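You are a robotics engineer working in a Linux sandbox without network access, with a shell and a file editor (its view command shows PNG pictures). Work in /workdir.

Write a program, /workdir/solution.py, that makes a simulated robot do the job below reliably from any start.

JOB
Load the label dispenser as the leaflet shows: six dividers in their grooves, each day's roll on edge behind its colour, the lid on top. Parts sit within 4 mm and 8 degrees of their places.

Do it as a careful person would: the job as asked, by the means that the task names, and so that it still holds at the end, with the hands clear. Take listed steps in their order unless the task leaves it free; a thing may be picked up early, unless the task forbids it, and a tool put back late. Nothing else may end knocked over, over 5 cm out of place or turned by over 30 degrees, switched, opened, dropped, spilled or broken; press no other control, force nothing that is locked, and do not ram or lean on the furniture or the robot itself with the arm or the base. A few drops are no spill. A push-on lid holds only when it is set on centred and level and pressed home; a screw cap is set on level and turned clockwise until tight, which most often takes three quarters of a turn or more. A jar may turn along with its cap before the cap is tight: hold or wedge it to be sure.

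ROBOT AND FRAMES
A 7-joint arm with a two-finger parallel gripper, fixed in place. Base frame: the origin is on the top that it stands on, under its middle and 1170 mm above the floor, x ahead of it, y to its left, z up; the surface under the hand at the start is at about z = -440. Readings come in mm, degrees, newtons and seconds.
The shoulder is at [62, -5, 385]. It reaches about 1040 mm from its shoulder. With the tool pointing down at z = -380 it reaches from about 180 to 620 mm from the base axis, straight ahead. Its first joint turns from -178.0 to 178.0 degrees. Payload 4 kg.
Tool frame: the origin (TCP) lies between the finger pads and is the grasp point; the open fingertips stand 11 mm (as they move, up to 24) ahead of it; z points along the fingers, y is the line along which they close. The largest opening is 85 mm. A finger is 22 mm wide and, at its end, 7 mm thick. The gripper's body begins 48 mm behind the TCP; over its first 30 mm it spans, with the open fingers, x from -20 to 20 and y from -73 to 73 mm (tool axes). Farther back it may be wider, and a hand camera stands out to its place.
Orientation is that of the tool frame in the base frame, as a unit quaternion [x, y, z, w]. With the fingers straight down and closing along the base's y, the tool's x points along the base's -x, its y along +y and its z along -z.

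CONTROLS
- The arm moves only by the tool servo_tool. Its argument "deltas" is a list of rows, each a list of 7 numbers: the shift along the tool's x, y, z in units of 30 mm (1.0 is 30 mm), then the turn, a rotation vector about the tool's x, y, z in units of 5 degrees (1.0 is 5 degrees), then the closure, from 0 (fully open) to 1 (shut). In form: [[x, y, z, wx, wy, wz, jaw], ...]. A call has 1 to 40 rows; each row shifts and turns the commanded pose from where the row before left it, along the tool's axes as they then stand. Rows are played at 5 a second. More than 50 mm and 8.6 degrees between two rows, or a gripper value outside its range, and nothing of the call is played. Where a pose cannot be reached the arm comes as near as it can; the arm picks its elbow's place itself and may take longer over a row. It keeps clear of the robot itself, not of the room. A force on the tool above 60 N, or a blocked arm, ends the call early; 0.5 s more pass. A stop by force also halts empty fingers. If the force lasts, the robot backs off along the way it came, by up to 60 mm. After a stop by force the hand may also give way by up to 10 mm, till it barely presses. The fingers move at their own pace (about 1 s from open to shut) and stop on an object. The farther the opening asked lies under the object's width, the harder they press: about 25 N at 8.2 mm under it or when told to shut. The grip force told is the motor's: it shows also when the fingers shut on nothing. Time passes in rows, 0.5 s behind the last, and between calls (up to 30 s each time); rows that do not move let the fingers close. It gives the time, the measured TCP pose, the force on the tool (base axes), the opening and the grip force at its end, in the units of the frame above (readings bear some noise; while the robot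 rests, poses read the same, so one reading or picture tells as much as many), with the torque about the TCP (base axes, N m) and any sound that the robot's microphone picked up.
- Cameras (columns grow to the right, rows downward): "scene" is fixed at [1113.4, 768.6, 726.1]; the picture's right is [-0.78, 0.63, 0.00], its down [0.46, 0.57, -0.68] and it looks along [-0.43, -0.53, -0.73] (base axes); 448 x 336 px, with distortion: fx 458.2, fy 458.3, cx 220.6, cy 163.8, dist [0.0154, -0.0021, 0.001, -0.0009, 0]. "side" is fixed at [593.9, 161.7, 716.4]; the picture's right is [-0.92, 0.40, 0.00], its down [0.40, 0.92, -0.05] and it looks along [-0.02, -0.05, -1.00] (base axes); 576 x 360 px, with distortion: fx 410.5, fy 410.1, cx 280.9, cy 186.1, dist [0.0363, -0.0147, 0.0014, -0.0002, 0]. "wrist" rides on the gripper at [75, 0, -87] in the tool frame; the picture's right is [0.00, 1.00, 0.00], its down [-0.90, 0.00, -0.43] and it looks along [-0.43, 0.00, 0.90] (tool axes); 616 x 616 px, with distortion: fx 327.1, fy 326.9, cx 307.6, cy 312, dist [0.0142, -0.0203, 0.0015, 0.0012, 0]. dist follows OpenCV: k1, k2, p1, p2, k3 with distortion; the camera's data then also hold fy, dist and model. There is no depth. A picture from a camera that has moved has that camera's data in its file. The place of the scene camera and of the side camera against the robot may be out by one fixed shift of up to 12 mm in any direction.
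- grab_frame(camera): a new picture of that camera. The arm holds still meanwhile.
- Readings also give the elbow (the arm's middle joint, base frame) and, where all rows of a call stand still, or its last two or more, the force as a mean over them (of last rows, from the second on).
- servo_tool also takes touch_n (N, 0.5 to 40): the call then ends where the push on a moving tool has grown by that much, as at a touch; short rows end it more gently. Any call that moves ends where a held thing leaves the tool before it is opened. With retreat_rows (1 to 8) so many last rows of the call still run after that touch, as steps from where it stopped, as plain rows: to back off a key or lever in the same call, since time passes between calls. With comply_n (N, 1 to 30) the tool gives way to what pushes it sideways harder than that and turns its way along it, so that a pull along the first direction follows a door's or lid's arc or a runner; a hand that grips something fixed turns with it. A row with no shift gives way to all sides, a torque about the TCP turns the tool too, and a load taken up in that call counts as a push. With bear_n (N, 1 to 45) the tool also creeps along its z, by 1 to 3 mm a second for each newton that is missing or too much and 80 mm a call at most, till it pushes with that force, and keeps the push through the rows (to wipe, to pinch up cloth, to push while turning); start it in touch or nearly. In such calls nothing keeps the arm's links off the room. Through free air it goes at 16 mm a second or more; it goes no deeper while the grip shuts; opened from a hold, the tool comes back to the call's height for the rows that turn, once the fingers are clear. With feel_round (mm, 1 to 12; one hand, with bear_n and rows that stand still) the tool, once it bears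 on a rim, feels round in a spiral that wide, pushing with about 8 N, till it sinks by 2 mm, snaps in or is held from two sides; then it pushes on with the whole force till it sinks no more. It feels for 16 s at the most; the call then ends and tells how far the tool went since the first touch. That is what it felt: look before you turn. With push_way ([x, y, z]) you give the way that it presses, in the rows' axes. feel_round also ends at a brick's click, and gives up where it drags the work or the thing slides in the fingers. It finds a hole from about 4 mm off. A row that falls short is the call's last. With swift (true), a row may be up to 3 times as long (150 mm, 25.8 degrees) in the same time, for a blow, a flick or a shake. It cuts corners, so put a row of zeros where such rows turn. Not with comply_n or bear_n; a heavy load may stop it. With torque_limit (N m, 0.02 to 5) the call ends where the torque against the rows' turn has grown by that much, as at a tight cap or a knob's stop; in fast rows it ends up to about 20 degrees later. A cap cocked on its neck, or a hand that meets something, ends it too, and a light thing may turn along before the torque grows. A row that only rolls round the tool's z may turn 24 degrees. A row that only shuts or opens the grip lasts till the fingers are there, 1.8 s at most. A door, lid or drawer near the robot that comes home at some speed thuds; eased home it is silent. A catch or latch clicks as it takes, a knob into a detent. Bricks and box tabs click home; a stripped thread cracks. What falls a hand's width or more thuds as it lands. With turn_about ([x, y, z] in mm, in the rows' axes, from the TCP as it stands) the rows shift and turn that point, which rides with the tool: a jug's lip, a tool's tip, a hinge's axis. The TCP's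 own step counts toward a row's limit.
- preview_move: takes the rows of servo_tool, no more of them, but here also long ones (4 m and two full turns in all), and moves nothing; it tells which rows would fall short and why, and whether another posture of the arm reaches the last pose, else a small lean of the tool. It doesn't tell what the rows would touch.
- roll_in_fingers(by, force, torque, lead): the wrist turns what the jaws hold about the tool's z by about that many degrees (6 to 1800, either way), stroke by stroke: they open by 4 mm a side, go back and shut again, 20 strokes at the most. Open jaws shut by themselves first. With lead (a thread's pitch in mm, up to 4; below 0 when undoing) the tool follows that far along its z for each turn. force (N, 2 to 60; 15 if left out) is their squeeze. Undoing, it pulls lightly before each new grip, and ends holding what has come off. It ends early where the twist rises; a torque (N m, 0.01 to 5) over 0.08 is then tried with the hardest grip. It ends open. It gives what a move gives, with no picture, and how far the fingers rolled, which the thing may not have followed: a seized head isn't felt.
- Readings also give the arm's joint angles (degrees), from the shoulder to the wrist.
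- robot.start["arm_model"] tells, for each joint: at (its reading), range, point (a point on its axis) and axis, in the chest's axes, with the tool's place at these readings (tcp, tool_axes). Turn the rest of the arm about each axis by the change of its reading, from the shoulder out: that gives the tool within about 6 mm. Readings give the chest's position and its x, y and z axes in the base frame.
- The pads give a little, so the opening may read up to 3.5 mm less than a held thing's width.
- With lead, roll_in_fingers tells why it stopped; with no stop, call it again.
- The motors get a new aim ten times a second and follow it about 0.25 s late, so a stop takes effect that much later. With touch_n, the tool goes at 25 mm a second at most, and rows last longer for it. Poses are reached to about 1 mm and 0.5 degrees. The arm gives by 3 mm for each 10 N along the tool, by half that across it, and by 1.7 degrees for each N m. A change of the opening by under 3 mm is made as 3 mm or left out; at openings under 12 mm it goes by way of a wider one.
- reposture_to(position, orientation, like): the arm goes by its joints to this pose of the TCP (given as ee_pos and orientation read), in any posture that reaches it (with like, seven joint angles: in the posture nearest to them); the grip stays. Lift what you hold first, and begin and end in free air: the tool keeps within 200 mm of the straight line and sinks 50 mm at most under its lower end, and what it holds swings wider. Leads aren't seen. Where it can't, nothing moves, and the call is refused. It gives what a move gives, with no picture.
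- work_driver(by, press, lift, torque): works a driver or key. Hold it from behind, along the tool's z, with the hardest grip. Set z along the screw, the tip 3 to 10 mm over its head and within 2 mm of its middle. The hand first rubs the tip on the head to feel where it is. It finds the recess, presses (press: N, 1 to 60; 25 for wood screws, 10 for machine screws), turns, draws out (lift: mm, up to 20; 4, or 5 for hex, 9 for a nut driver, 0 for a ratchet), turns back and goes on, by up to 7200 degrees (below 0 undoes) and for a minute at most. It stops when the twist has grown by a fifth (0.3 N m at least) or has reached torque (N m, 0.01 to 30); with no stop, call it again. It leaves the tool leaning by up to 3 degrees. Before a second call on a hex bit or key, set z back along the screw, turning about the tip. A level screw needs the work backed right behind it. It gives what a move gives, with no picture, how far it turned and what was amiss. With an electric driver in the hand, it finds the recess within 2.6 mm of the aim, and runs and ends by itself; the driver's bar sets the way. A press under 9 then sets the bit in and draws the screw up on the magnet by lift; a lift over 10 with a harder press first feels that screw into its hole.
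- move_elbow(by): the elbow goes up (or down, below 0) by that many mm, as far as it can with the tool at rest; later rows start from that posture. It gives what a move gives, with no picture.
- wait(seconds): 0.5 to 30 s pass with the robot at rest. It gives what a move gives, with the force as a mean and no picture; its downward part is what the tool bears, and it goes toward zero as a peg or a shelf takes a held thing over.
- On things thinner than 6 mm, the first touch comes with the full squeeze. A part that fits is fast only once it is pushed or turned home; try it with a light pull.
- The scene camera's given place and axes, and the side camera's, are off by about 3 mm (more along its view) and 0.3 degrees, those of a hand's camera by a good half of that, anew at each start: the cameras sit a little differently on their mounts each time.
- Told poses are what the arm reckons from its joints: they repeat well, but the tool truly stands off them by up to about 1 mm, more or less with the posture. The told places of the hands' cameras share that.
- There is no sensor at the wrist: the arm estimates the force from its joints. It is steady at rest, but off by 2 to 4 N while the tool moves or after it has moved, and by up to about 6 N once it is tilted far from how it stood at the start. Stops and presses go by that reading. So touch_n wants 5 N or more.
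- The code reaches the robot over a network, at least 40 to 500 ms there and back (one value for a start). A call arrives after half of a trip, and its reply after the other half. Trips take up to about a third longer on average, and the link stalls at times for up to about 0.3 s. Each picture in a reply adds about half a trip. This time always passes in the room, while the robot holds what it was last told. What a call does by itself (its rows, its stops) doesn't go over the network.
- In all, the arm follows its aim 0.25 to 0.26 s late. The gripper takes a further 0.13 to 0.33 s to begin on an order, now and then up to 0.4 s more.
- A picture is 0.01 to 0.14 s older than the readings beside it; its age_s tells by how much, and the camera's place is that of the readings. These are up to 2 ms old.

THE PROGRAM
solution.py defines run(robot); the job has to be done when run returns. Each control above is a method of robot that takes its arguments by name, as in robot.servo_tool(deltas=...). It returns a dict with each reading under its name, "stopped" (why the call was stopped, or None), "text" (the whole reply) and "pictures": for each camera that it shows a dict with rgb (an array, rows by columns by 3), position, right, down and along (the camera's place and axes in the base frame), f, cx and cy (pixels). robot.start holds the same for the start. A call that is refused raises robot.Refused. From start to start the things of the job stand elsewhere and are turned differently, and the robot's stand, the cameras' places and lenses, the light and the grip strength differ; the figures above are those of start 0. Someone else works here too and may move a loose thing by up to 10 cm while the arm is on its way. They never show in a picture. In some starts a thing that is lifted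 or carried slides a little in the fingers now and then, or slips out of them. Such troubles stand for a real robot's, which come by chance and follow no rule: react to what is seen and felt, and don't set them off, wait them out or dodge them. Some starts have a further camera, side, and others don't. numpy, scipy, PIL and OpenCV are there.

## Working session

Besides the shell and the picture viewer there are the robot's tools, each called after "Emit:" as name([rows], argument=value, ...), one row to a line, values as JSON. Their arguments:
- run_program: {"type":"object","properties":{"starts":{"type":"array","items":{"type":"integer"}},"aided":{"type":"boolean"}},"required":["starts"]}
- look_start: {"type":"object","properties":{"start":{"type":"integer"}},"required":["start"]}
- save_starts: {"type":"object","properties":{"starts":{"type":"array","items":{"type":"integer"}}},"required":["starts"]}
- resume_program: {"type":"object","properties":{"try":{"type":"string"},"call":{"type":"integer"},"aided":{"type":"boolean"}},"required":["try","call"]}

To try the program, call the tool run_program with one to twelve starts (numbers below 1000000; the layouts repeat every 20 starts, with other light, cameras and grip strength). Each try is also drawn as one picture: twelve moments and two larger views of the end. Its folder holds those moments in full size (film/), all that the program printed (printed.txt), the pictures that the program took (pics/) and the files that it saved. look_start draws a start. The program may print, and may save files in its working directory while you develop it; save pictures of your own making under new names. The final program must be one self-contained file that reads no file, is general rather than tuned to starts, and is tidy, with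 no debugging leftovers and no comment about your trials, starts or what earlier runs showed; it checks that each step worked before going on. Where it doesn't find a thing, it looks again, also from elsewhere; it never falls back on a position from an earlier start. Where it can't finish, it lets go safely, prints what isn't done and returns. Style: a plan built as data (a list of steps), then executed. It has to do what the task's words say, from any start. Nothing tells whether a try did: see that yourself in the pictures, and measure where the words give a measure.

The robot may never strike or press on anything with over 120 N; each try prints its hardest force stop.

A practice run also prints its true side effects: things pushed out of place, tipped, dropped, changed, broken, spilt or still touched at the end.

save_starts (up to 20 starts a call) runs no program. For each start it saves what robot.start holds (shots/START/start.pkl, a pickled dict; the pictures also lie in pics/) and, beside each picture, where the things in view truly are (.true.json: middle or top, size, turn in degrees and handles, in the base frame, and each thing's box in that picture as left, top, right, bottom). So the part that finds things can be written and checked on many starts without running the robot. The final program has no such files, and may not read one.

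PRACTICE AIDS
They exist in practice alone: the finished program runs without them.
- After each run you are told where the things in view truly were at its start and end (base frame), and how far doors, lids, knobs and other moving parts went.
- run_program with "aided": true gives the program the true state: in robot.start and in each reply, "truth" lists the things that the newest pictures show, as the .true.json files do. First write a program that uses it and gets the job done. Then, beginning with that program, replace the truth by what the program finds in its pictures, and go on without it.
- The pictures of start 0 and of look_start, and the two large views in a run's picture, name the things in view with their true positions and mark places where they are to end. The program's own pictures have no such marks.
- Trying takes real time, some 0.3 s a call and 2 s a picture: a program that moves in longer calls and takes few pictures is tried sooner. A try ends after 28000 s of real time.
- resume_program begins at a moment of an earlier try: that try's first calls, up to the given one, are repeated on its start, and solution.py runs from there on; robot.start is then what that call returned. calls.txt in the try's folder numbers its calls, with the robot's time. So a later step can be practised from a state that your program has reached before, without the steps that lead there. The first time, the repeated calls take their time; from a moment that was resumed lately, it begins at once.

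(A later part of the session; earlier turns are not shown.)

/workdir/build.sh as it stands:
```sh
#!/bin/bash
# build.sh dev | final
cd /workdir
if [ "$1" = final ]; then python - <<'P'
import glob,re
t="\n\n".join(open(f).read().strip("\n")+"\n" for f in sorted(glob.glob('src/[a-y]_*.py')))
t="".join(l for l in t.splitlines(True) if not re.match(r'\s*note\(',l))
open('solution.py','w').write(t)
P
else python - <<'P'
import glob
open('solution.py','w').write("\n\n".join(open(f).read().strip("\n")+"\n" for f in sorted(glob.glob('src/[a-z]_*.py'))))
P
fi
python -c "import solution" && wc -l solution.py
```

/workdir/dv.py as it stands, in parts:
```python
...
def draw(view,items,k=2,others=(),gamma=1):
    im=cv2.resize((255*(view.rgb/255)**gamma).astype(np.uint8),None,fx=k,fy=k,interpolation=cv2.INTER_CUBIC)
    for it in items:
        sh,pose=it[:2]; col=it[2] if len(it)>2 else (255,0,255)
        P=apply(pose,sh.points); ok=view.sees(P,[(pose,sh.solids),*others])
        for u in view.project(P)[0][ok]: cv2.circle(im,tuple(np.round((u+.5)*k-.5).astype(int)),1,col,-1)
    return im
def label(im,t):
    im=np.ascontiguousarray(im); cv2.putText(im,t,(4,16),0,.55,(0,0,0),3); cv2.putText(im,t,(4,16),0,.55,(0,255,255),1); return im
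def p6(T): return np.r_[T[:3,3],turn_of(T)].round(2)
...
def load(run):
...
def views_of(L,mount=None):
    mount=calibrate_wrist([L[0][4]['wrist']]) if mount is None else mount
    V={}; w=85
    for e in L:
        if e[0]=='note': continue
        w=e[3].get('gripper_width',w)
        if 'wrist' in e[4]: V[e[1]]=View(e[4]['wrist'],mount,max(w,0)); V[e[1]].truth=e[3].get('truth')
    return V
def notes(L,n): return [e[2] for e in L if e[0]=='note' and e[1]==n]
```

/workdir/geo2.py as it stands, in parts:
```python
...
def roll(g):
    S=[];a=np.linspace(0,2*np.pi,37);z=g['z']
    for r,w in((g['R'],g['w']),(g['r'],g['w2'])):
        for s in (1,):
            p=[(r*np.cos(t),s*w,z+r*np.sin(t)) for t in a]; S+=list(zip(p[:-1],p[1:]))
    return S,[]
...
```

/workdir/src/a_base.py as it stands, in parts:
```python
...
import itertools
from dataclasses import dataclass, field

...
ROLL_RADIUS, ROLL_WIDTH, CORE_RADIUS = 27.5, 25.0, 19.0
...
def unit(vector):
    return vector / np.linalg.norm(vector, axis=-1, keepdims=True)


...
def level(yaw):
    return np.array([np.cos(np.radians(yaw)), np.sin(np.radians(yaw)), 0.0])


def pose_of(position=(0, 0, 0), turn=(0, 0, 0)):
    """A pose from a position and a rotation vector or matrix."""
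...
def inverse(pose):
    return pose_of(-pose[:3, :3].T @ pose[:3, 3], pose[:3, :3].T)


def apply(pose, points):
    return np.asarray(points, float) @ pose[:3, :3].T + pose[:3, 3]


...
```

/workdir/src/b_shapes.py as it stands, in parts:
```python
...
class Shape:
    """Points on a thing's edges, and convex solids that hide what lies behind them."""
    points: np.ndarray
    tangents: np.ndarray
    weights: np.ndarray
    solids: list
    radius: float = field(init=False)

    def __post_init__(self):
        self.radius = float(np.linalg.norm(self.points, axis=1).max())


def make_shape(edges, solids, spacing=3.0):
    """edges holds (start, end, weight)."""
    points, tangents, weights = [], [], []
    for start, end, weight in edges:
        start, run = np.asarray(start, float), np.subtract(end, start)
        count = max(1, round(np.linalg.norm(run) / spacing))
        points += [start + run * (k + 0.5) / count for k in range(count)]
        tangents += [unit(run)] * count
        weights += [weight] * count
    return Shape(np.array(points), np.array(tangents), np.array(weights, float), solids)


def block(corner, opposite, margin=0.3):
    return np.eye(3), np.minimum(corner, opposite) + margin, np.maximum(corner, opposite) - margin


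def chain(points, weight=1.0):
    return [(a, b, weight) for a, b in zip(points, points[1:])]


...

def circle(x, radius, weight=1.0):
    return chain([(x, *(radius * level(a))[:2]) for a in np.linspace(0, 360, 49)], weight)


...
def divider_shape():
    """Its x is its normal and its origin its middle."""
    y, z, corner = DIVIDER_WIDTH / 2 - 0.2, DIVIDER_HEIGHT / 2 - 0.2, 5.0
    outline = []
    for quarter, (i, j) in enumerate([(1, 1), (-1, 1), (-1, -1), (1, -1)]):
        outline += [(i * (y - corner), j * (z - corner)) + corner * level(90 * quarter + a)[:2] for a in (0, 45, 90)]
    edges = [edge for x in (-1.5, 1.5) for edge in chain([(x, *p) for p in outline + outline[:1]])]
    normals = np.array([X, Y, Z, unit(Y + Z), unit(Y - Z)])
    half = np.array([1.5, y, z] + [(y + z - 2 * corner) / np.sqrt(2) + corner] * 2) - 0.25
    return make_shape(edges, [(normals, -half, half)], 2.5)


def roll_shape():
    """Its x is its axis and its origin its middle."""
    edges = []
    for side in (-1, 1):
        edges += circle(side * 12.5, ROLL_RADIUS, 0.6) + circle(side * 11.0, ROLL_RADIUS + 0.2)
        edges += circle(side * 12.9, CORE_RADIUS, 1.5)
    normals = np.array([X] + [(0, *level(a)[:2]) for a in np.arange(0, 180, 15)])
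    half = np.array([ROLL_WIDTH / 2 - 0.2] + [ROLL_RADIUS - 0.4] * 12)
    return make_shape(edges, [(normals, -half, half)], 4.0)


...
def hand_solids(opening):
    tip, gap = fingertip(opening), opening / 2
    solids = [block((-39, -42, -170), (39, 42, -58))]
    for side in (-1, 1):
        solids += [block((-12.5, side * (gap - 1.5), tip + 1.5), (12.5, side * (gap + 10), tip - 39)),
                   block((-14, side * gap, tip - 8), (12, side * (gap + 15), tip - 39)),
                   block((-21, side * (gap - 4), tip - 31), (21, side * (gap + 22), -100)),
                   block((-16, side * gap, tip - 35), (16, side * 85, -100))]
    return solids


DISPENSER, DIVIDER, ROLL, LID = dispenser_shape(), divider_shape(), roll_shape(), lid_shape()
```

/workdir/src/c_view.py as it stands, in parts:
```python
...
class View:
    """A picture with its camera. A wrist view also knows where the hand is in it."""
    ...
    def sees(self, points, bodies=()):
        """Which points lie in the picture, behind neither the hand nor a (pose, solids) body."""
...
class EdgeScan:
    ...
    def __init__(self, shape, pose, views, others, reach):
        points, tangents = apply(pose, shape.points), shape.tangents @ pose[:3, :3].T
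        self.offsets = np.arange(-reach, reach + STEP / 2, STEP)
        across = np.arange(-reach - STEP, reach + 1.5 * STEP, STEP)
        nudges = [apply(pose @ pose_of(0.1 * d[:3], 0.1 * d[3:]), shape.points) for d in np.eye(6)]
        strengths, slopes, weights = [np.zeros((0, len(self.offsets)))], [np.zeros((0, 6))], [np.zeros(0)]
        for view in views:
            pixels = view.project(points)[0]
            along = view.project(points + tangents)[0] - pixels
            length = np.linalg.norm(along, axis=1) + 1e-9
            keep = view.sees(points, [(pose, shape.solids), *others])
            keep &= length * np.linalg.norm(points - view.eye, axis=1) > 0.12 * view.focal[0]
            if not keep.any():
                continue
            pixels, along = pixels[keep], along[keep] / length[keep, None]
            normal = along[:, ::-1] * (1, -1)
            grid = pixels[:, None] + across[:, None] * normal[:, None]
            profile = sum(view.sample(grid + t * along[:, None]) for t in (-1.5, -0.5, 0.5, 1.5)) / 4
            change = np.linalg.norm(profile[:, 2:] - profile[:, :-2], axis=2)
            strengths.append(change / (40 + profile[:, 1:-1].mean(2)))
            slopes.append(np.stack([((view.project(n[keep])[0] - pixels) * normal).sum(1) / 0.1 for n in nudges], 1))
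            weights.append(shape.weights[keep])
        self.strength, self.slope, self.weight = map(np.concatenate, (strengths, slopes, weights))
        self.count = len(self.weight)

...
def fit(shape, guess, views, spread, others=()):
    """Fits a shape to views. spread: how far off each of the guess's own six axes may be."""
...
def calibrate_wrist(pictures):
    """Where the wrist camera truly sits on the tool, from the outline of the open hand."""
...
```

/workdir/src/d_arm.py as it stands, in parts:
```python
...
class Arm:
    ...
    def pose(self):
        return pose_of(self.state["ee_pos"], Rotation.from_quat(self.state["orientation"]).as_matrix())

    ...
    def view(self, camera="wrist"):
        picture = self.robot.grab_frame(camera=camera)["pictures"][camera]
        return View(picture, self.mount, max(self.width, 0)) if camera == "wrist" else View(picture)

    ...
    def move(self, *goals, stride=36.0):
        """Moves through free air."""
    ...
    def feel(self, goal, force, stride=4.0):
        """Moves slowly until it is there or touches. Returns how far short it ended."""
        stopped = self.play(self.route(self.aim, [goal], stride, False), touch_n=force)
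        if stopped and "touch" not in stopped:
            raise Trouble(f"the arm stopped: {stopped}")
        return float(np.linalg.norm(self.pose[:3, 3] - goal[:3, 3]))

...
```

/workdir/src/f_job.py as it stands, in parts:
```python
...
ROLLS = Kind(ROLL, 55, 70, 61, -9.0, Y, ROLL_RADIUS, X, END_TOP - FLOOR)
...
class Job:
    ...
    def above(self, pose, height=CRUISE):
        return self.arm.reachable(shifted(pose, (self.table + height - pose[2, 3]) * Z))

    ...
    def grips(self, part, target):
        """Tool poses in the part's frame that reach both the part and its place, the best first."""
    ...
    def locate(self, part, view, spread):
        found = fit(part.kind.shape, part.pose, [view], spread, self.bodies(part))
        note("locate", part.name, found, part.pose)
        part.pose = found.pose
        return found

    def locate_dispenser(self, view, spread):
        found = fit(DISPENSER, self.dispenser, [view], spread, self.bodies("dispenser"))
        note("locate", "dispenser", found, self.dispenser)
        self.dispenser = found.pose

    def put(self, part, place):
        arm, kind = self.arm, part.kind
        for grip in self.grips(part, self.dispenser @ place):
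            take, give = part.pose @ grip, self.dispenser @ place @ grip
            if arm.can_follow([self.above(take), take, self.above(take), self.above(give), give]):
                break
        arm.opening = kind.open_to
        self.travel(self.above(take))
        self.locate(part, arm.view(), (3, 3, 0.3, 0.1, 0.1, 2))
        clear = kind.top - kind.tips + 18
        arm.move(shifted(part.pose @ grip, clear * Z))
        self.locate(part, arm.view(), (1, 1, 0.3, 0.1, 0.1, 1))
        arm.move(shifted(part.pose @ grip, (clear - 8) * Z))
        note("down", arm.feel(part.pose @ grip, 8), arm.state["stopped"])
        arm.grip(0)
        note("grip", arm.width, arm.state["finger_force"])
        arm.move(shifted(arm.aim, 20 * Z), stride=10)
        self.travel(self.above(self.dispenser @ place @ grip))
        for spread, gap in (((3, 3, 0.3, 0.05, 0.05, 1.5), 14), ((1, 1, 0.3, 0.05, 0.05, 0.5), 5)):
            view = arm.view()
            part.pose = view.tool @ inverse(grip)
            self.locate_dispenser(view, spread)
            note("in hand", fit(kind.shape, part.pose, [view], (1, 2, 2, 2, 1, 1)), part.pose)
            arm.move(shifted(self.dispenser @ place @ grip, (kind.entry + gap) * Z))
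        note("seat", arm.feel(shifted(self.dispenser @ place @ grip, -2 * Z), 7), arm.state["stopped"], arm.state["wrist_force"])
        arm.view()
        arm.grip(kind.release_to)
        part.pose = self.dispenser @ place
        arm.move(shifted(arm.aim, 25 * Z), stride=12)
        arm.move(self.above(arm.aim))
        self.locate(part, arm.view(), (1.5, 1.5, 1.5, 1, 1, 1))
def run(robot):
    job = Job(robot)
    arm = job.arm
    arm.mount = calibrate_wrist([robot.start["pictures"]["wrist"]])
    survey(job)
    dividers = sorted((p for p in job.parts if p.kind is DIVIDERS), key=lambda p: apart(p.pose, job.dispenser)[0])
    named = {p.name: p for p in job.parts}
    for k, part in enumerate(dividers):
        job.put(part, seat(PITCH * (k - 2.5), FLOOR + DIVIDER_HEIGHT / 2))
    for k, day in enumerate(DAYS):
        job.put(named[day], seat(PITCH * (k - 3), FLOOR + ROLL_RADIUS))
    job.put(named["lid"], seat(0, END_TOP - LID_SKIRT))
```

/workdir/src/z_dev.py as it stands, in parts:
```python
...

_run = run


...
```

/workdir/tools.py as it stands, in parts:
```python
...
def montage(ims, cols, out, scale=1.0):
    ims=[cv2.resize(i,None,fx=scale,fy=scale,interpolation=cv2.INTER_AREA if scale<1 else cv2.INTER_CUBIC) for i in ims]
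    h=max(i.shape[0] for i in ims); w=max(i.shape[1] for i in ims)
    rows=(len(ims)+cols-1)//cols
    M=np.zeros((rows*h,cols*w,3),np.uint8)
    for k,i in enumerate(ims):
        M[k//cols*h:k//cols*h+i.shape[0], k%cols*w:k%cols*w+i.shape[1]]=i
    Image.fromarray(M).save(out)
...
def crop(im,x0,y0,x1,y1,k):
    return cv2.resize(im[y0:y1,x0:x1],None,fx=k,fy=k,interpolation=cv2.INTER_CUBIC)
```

View /workdir/v/a.png

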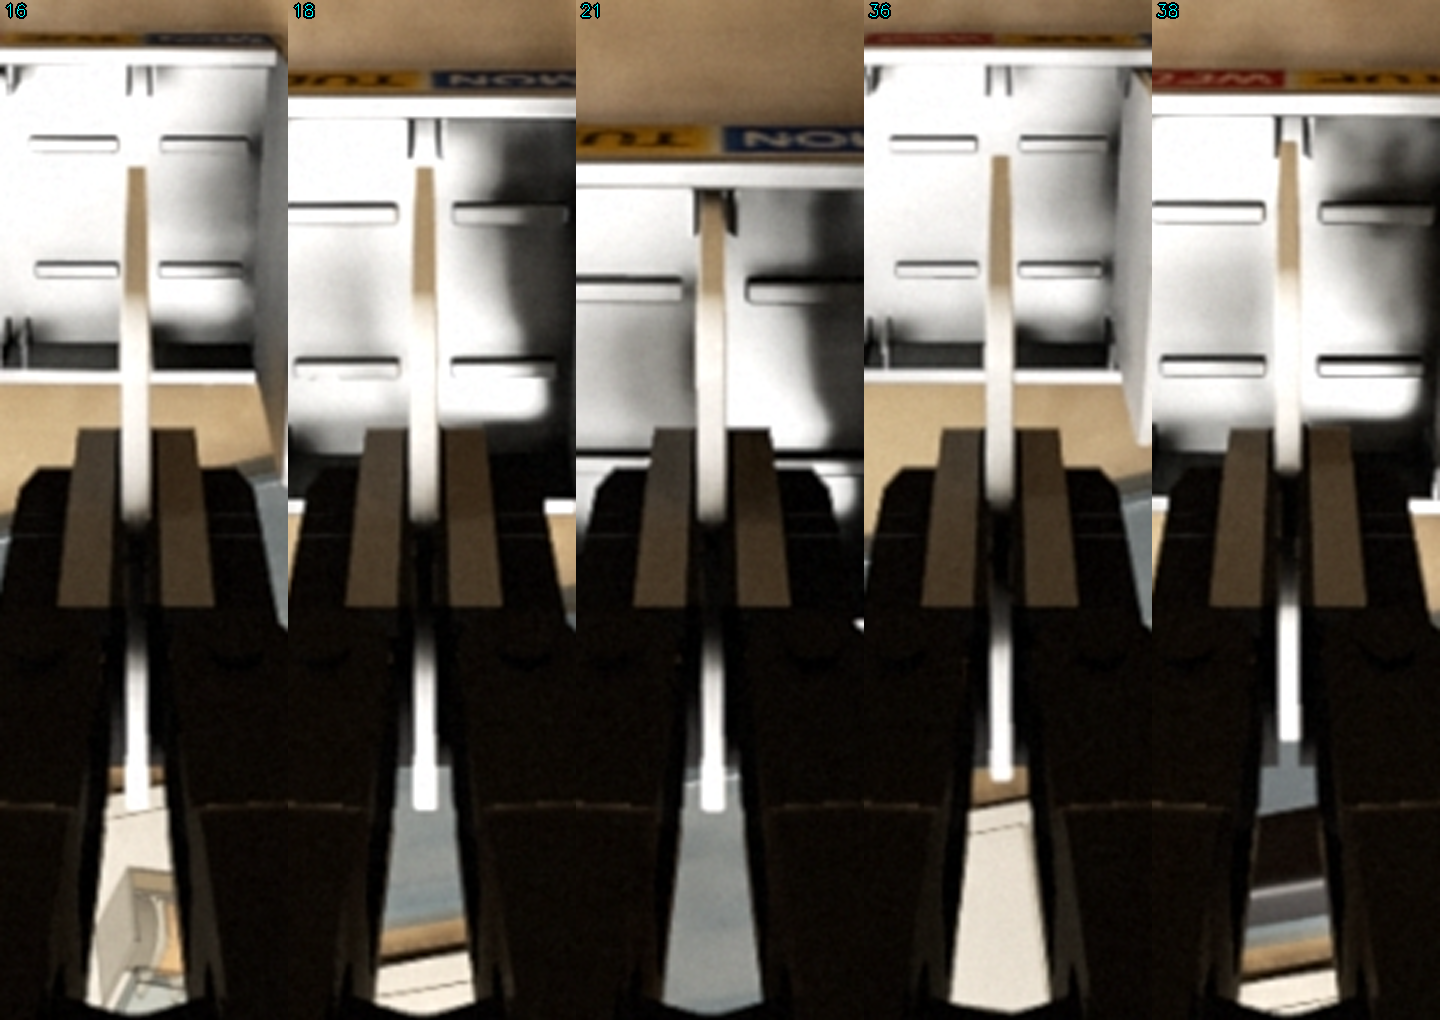

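```bash
cd /workdir && python - <<'E'
import re
s=open('src/b_shapes.py').read()
s=s.replace('''    """Points on a thing's edges, and convex solids that hide what lies behind them."""
    points: np.ndarray
    tangents: np.ndarray
    weights: np.ndarray
    solids: list
    radius: float = field(init=False)

    def __post_init__(self):
        self.radius = float(np.linalg.norm(self.points, axis=1).max())


def make_shape(edges, solids, spacing=3.0):
    """edges holds (start, end, weight)."""
    points, tangents, weights = [], [], []
    for start, end, weight in edges:
        start, run = np.asarray(start, float), np.subtract(end, start)
        count = max(1, round(np.linalg.norm(run) / spacing))
        points += [start + run * (k + 0.5) / count for k in range(count)]
        tangents += [unit(run)] * count
        weights += [weight] * count
    return Shape(np.array(points), np.array(tangents), np.array(weights, float), solids)
''','''    """Points on a thing's edges, and convex solids that hide what lies behind them.

    A point with a surface normal lies on a rounded side: it is an edge only on the outline.
    """
    points: np.ndarray
    tangents: np.ndarray
    weights: np.ndarray
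    normals: np.ndarray
    solids: list


def make_shape(edges, solids, spacing=3.0):
    """edges holds (start, end, weight) or (start, end, weight, surface normal)."""
    samples = []
    for start, end, weight, *normal in edges:
        start, run = np.asarray(start, float), np.subtract(end, start)
        count = max(1, round(np.linalg.norm(run) / spacing))
        samples += [(start + run * (k + 0.5) / count, unit(run), weight, normal[0] if normal else 0 * X)
                    for k in range(count)]
    return Shape(*(np.array(column, float) for column in zip(*samples)), solids)
''')
s=s.replace('''    outline = []
    for quarter, (i, j) in enumerate([(1, 1), (-1, 1), (-1, -1), (1, -1)]):
        outline += [(i * (y - corner), j * (z - corner)) + corner * level(90 * quarter + a)[:2] for a in (0, 45, 90)]
    edges = [edge for x in (-1.5, 1.5) for edge in chain([(x, *p) for p in outline + outline[:1]])]
''','''    outline, edges = [], []
    for quarter, (i, j) in enumerate([(1, 1), (-1, 1), (-1, -1), (1, -1)]):
        centre = np.array([0, i * (y - corner), j * (z - corner)])
        outline += [centre + corner * upright(90 * quarter + a) for a in (0, 45, 90)]
        for normal in (upright(90 * quarter + a) for a in range(5, 90, 10)):
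            edges.append((centre + corner * normal - X, centre + corner * normal + X, 20, normal))
    edges += [edge for x in (-1.5, 1.5) for edge in chain([p + x * X for p in outline + outline[:1]])]
''')
s=s.replace('''def circle(x, radius, weight=1.0):
    return chain([(x, *(radius * level(a))[:2]) for a in np.linspace(0, 360, 49)], weight)
''','''def upright(angle):
    return np.roll(level(angle), 1)


def circle(x, radius, weight=1.0):
    return chain([x * X + radius * upright(a) for a in np.linspace(0, 360, 49)], weight)
''')
s=s.replace('''    edges = []
    for side in (-1, 1):
        edges += circle(side * 12.5''','''    edges = [(ROLL_RADIUS * n - 11 * X, ROLL_RADIUS * n + 11 * X, 1, n) for n in map(upright, range(0, 360, 10))]
    for side in (-1, 1):
        edges += circle(side * 12.5''')
s=s.replace("[(0, *level(a)[:2]) for a in np.arange(0, 180, 15)]","[upright(a) for a in range(0, 180, 15)]")
open('src/b_shapes.py','w').write(s)
s=open('src/a_base.py').read().replace("import dataclass, field","import dataclass"); open('src/a_base.py','w').write(s)
s=open('src/c_view.py').read()
s=s.replace('''            keep &= length * np.linalg.norm(points - view.eye, axis=1) > 0.12 * view.focal[0]
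''','''            keep &= length * np.linalg.norm(points - view.eye, axis=1) > 0.12 * view.focal[0]
            keep &= np.abs((shape.normals * unit(apply(inverse(pose), view.eye) - shape.points)).sum(1)) < 0.088
''')
open('src/c_view.py','w').write(s)
s=open('dv.py').read()
s=s.replace("ok=view.sees(P,[(pose,sh.solids),*others])","ok=view.sees(P,[(pose,sh.solids),*others])&(np.abs((sh.normals*unit(apply(inverse(pose),view.eye)-sh.points)).sum(1))<0.088)")
open('dv.py','w').write(s)
E
cat > t2.py <<'E'
from dv import *
L=load(5); V=views_of(L)
ims=[]
for n in (8,10,28,30):
    a=notes(L,n)[0]; g=a[3]
    f=fit(DIVIDER,g,[V[n]],(3,3,.3,.1,.1,2)); print(n,p6(f.pose),f.support)
    ims.append(label(crop(draw(V[n],[(DIVIDER,f.pose)],3),780,600,1068,1620,1),str(n)))
for n in (16,18,36,38):
    a=notes(L,n)[1]; g=a[2]
    f=fit(DIVIDER,g,[V[n]],(.7,1.5,5,2.5,.3,.3)); print(n,p6(f.pose),p6(inverse(g)@f.pose),f.support)
    ims.append(label(crop(draw(V[n],[(DIVIDER,f.pose)],3),780,600,1068,1620,1),str(n)))
montage(ims,8,'v/a.png',.8)
E
python t2.py
```

```text
8 [ 450.26  218.88 -404.13   -0.03    0.06   82.45] 0.8096348425932989
10 [ 451.44  218.33 -403.93   -0.09    0.11   82.42] 0.7736150671649246
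28 [ 455.3   250.5  -404.05   -0.03    0.04   82.33] 0.8894079646938687
30 [ 455.36  250.48 -404.14   -0.06    0.09   82.29] 0.8271822212736173
16 [ 589.97  -21.15 -313.22    0.02   -0.01   75.19] [ 0.11  1.7   1.68  0.31 -0.03  0.02] 0.8594679864672233
18 [ 588.49  -20.94 -372.52   -0.08   -0.09   74.72] [ 0.08  1.79  1.72  0.07 -0.05  0.01] 0.8430908355921932
36 [ 598.45    9.03 -315.11   -0.81   -0.45   74.74] [ 0.1   0.93 -1.08 -0.52 -0.06 -0.01] 0.879437743444761
38 [ 598.31    9.78 -378.48   -1.05   -1.24   74.76] [ 0.13 -0.2  -4.75 -1.22 -0.12  0.01] 0.7600030625189272
```

View /workdir/v/a.png

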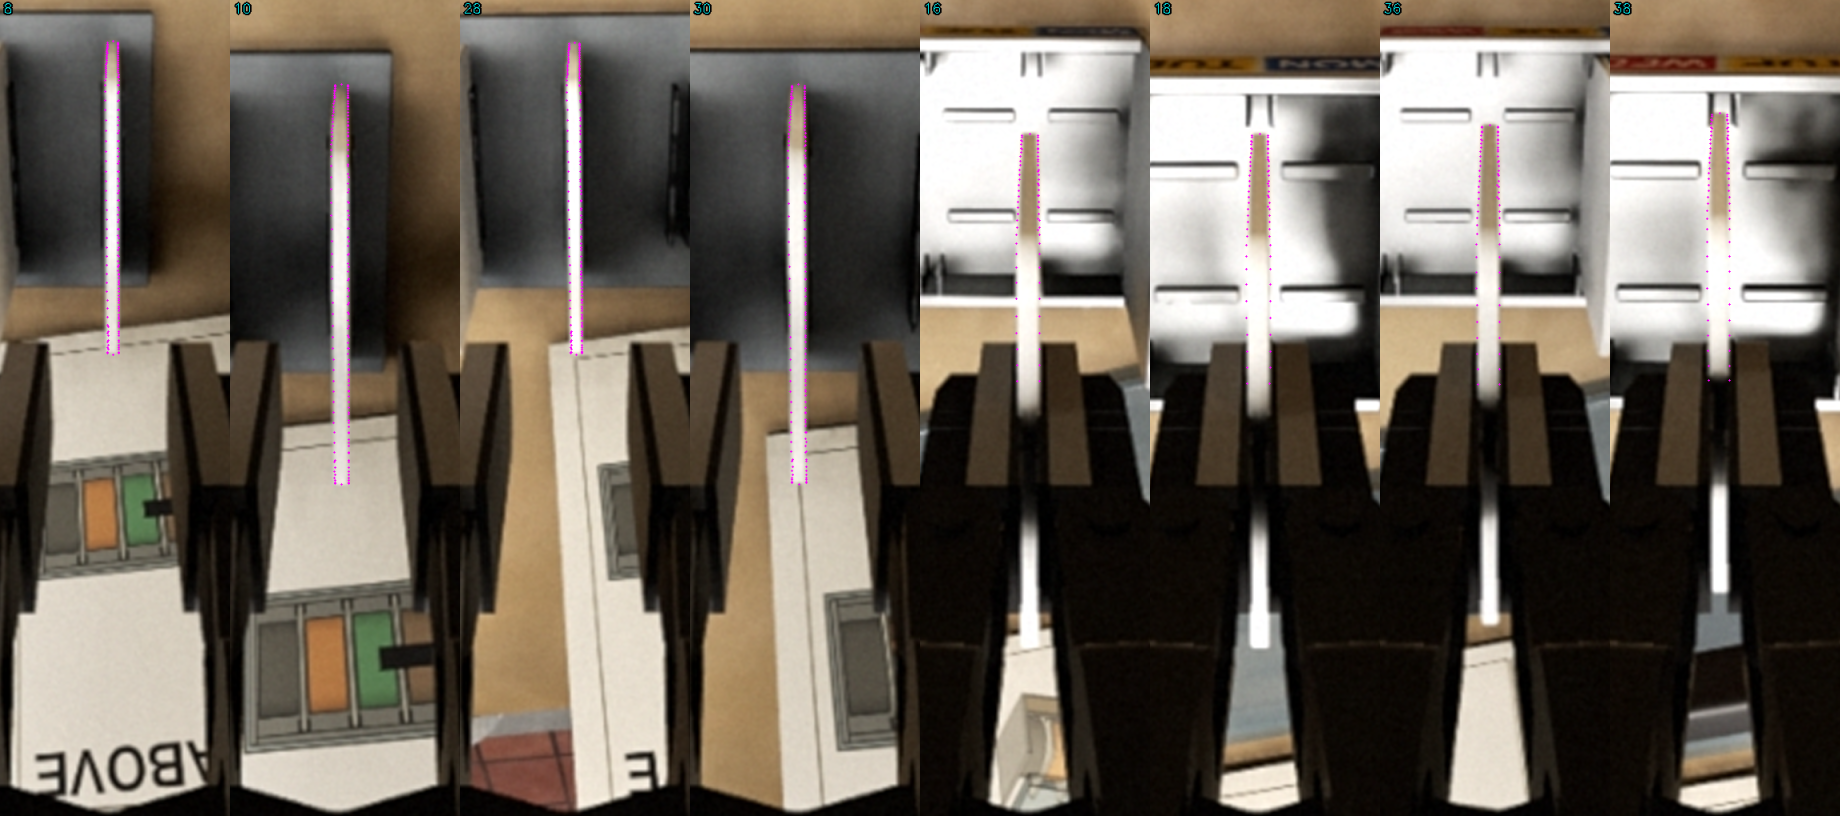

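```bash
cd /workdir && cat > mask.py <<'E'
from dv import *
def mask(view):
    g=np.stack(np.meshgrid(np.arange(0,616,2),np.arange(0,616,2)),-1).reshape(-1,2).astype(float)
    K=np.array([[view.focal[0],0,view.centre[0]],[0,view.focal[1],view.centre[1]],[0,0,1]])
    n=cv2.undistortPoints(g.reshape(-1,1,2),K,view.lens)[:,0]
    P=apply(view.pose,np.c_[n,np.ones(len(n))]*300)
    m=cv2.resize(view.sees(P).reshape(308,308).astype(np.uint8),(616,616),interpolation=0)
    im=(255*(view.rgb/255)**.5).astype(np.uint8); e=cv2.morphologyEx(m,cv2.MORPH_GRADIENT,np.ones((2,2)))>0; im[e]=(255,0,0); return im
if __name__=='__main__':
    L=load(5); V=views_of(L)
    sh=pickle.load(open('runs/003_start7/shots.pkl','rb')); m=calibrate_wrist([start(7)['pictures']['wrist']])
    W=[(s['state']['gripper_width'],s['pictures']['wrist']) for s in sh]; print([w for w,_ in W])
    ims=[mask(V[n])[280:] for n in (16,8,3)]
    for t in (40,55,70):
        w,p=min(W,key=lambda x:abs(x[0]-t)); ims.append(label(mask(View(p,m,w))[280:],str(w)))
    montage(ims,2,'v/a.png',1.4)
E
python mask.py
```

```text
[85.1, 85.1, 85.1, 85.1, 85.1, 85.1, 85.1, 85.1, 85.1, 85.1, 85.1, 85.1, 70.3, 55.1, 25.1, 14.5, 2.3, 0.0]
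```

View /workdir/v/a.png

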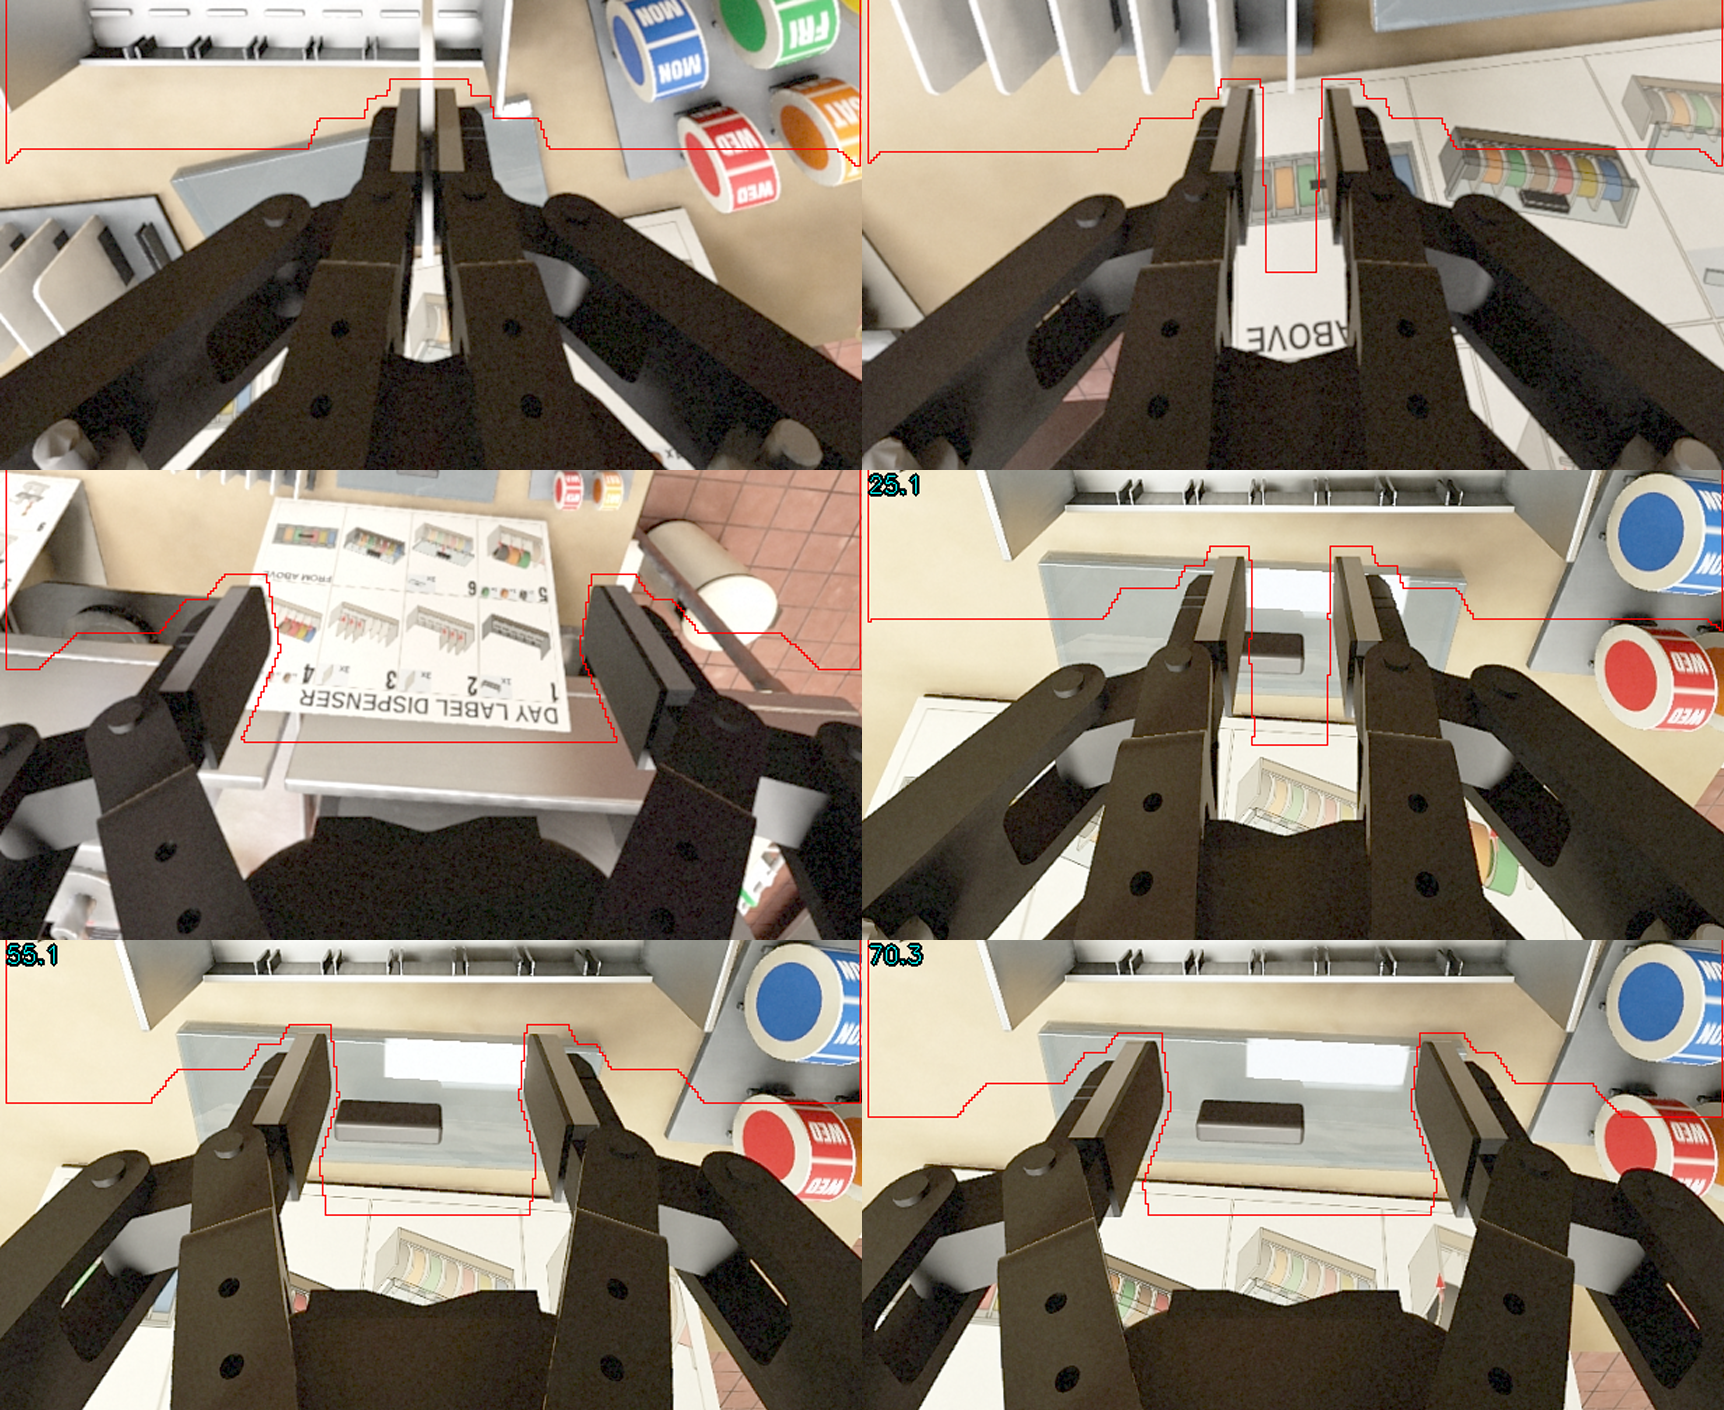

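```bash
cd /workdir && python - <<'E'
s=open('src/b_shapes.py').read()
a=s.index("    solids = [block((-39, -42"); b=s.index("    return solids")
s=s[:a]+'''    solids = [block((-17, -42, -170), (17, 42, -49))]
    for side in (-1, 1):
        solids += [block((-12.3, side * (gap - 0.8), tip + 1.2), (12.3, side * (gap + 8.5), tip - 39)),
                   block((-10, side * gap, tip - 9), (10, side * (gap + 15), tip - 39)),
                   block((-21, side * (0.6 * gap + 2), tip - 50), (21, side * (gap + 22), -100)),
                   block((-20, side * (gap + 2), tip - 33), (20, side * (gap + 17), -100)),
                   block((-15, side * (gap + 2), tip - 41), (15, side * 85, -100))]
'''+s[b:]
open('src/b_shapes.py','w').write(s)
E
python mask.py; python t2.py >/dev/null; python mask.py >/dev/null; sed -i "s#v/a.png#v/b.png#" t2.py; python t2.py
```

```text
[85.1, 85.1, 85.1, 85.1, 85.1, 85.1, 85.1, 85.1, 85.1, 85.1, 85.1, 85.1, 70.3, 55.1, 25.1, 14.5, 2.3, 0.0]
8 [ 450.26  218.88 -404.13   -0.03    0.06   82.45] 0.8096348425932989
10 [ 451.44  218.33 -403.93   -0.09    0.11   82.42] 0.7736150671649246
28 [ 455.3   250.5  -404.05   -0.03    0.04   82.33] 0.8894079646938687
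30 [ 455.36  250.48 -404.14   -0.06    0.09   82.29] 0.8271822212736173
16 [ 589.55  -21.02 -315.26    0.3     0.22   75.16] [ 0.13  2.15 -0.36  0.64 -0.02 -0.01] 0.8325263759885925
18 [ 588.11  -20.81 -374.57    0.33    0.22   74.7 ] [ 0.11  2.2  -0.33  0.55 -0.06 -0.01] 0.8644406643870507
36 [ 598.68    8.96 -313.92   -1.04   -0.61   74.75] [ 0.09  0.69  0.12 -0.78 -0.05  0.01] 0.8594881088902887
38 [ 598.89    9.62 -375.52   -1.39   -1.51   74.75] [ 0.13 -0.82 -1.8  -1.63 -0.12  0.  ] 0.6175609219949009
```

View /workdir/v/a.png

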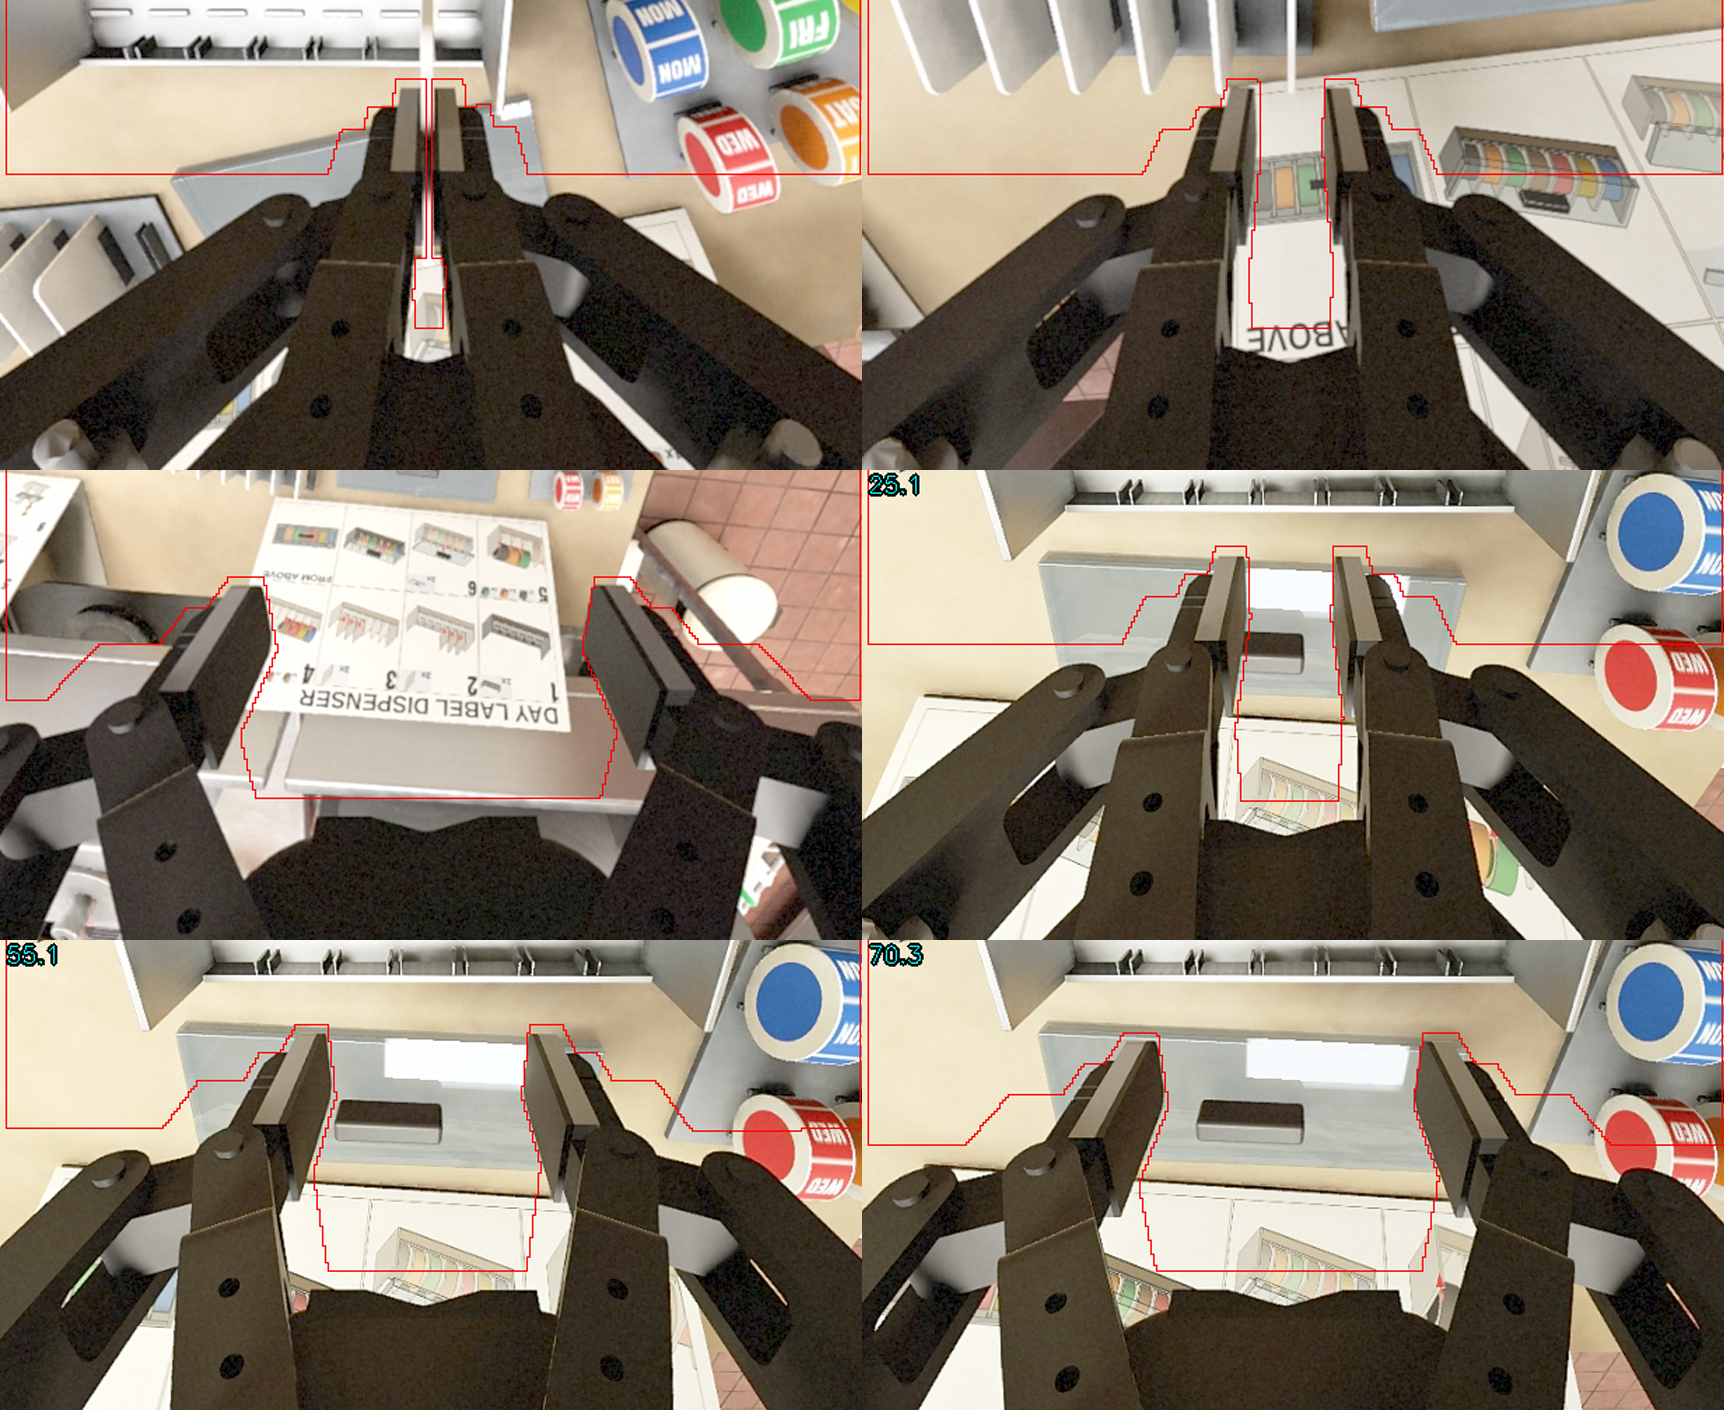

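```bash
cd /workdir && python - <<'E'
s=open('src/d_arm.py').read()
s=s.replace('if stopped and "touch" not in stopped:','if stopped and "as much as was asked" not in stopped:')
open('src/d_arm.py','w').write(s)
s=open('src/f_job.py').read()
s=s.replace('''        for grip in self.grips(part, self.dispenser @ place):''','''        refresh(self, part)
        for grip in self.grips(part, self.dispenser @ place):''')
s=s.replace('''        self.locate(part, arm.view(), (3, 3, 0.3, 0.1, 0.1, 2))
''','''        view = arm.view()
        refresh(self, part)
        self.locate(part, view, (3, 3, 0.3, 0.1, 0.1, 2))
''')
s=s.replace('''            self.locate_dispenser(view, spread)
''','''            refresh(self, None)
            self.locate_dispenser(view, spread)
''')
s=s.replace("""        job.put(part, seat""","""        attempt(job, part, seat""").replace("job.put(named","attempt(job, named")
s=s.replace("(1, 2, 2, 2, 1, 1)), part.pose)","(1, 1.5, 4, 2, 1, 1)), part.pose)")
s=s.replace("((3, 3, 0.3, 0.05, 0.05, 1.5), 14), ((1, 1, 0.3, 0.05, 0.05, 0.5), 5)","((3, 3, 0.3, 0.05, 0.05, 1.5), 22), ((1, 1, 0.3, 0.05, 0.05, 0.5), 14)")
open('src/f_job.py','w').write(s)
s=open('src/z_dev.py').read()
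s=s.replace('''_run = run
''','''def refresh(job, part):
    for t in job.arm.robot.truth:
        c = np.array(t["centre"])
        if t["name"] == "label dispenser" and np.linalg.norm(c[:2] - job.dispenser[:2, 3]) > 5:
            print("MOVED dispenser", t)
            job.dispenser = pose_of((*c[:2], job.table), t["yaw"] * Z)
    if part is None:
        return
    key = part.name.lower()
    ts = [t for t in job.arm.robot.truth if key in t["name"] and np.linalg.norm(np.array(t["centre"][:2]) - job.dispenser[:2, 3]) > 100]
    if ts:
        t = min(ts, key=lambda t: np.linalg.norm(np.array(t["centre"][:2]) - part.pose[:2, 3]))
        if np.linalg.norm(np.array(t["centre"][:2]) - part.pose[:2, 3]) > 6:
            print("MOVED", t)
            part.pose = pose_of((*t["centre"][:2], part.pose[2, 3]), (t["yaw"] + (90 if part.kind is ROLLS else 0)) * Z)


def attempt(job, part, place):
    try:
        job.put(part, place)
    except Trouble as e:
        print("TROUBLE", part.name, e)
        job.arm.view()
        job.arm.view("scene")
        job.arm.grip(part.kind.release_to)
        job.arm.move(job.above(job.arm.aim))
        job.arm.view()


_run = run
''')
open('src/z_dev.py','w').write(s)
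E
./build.sh dev
```

```text
730 solution.py
```

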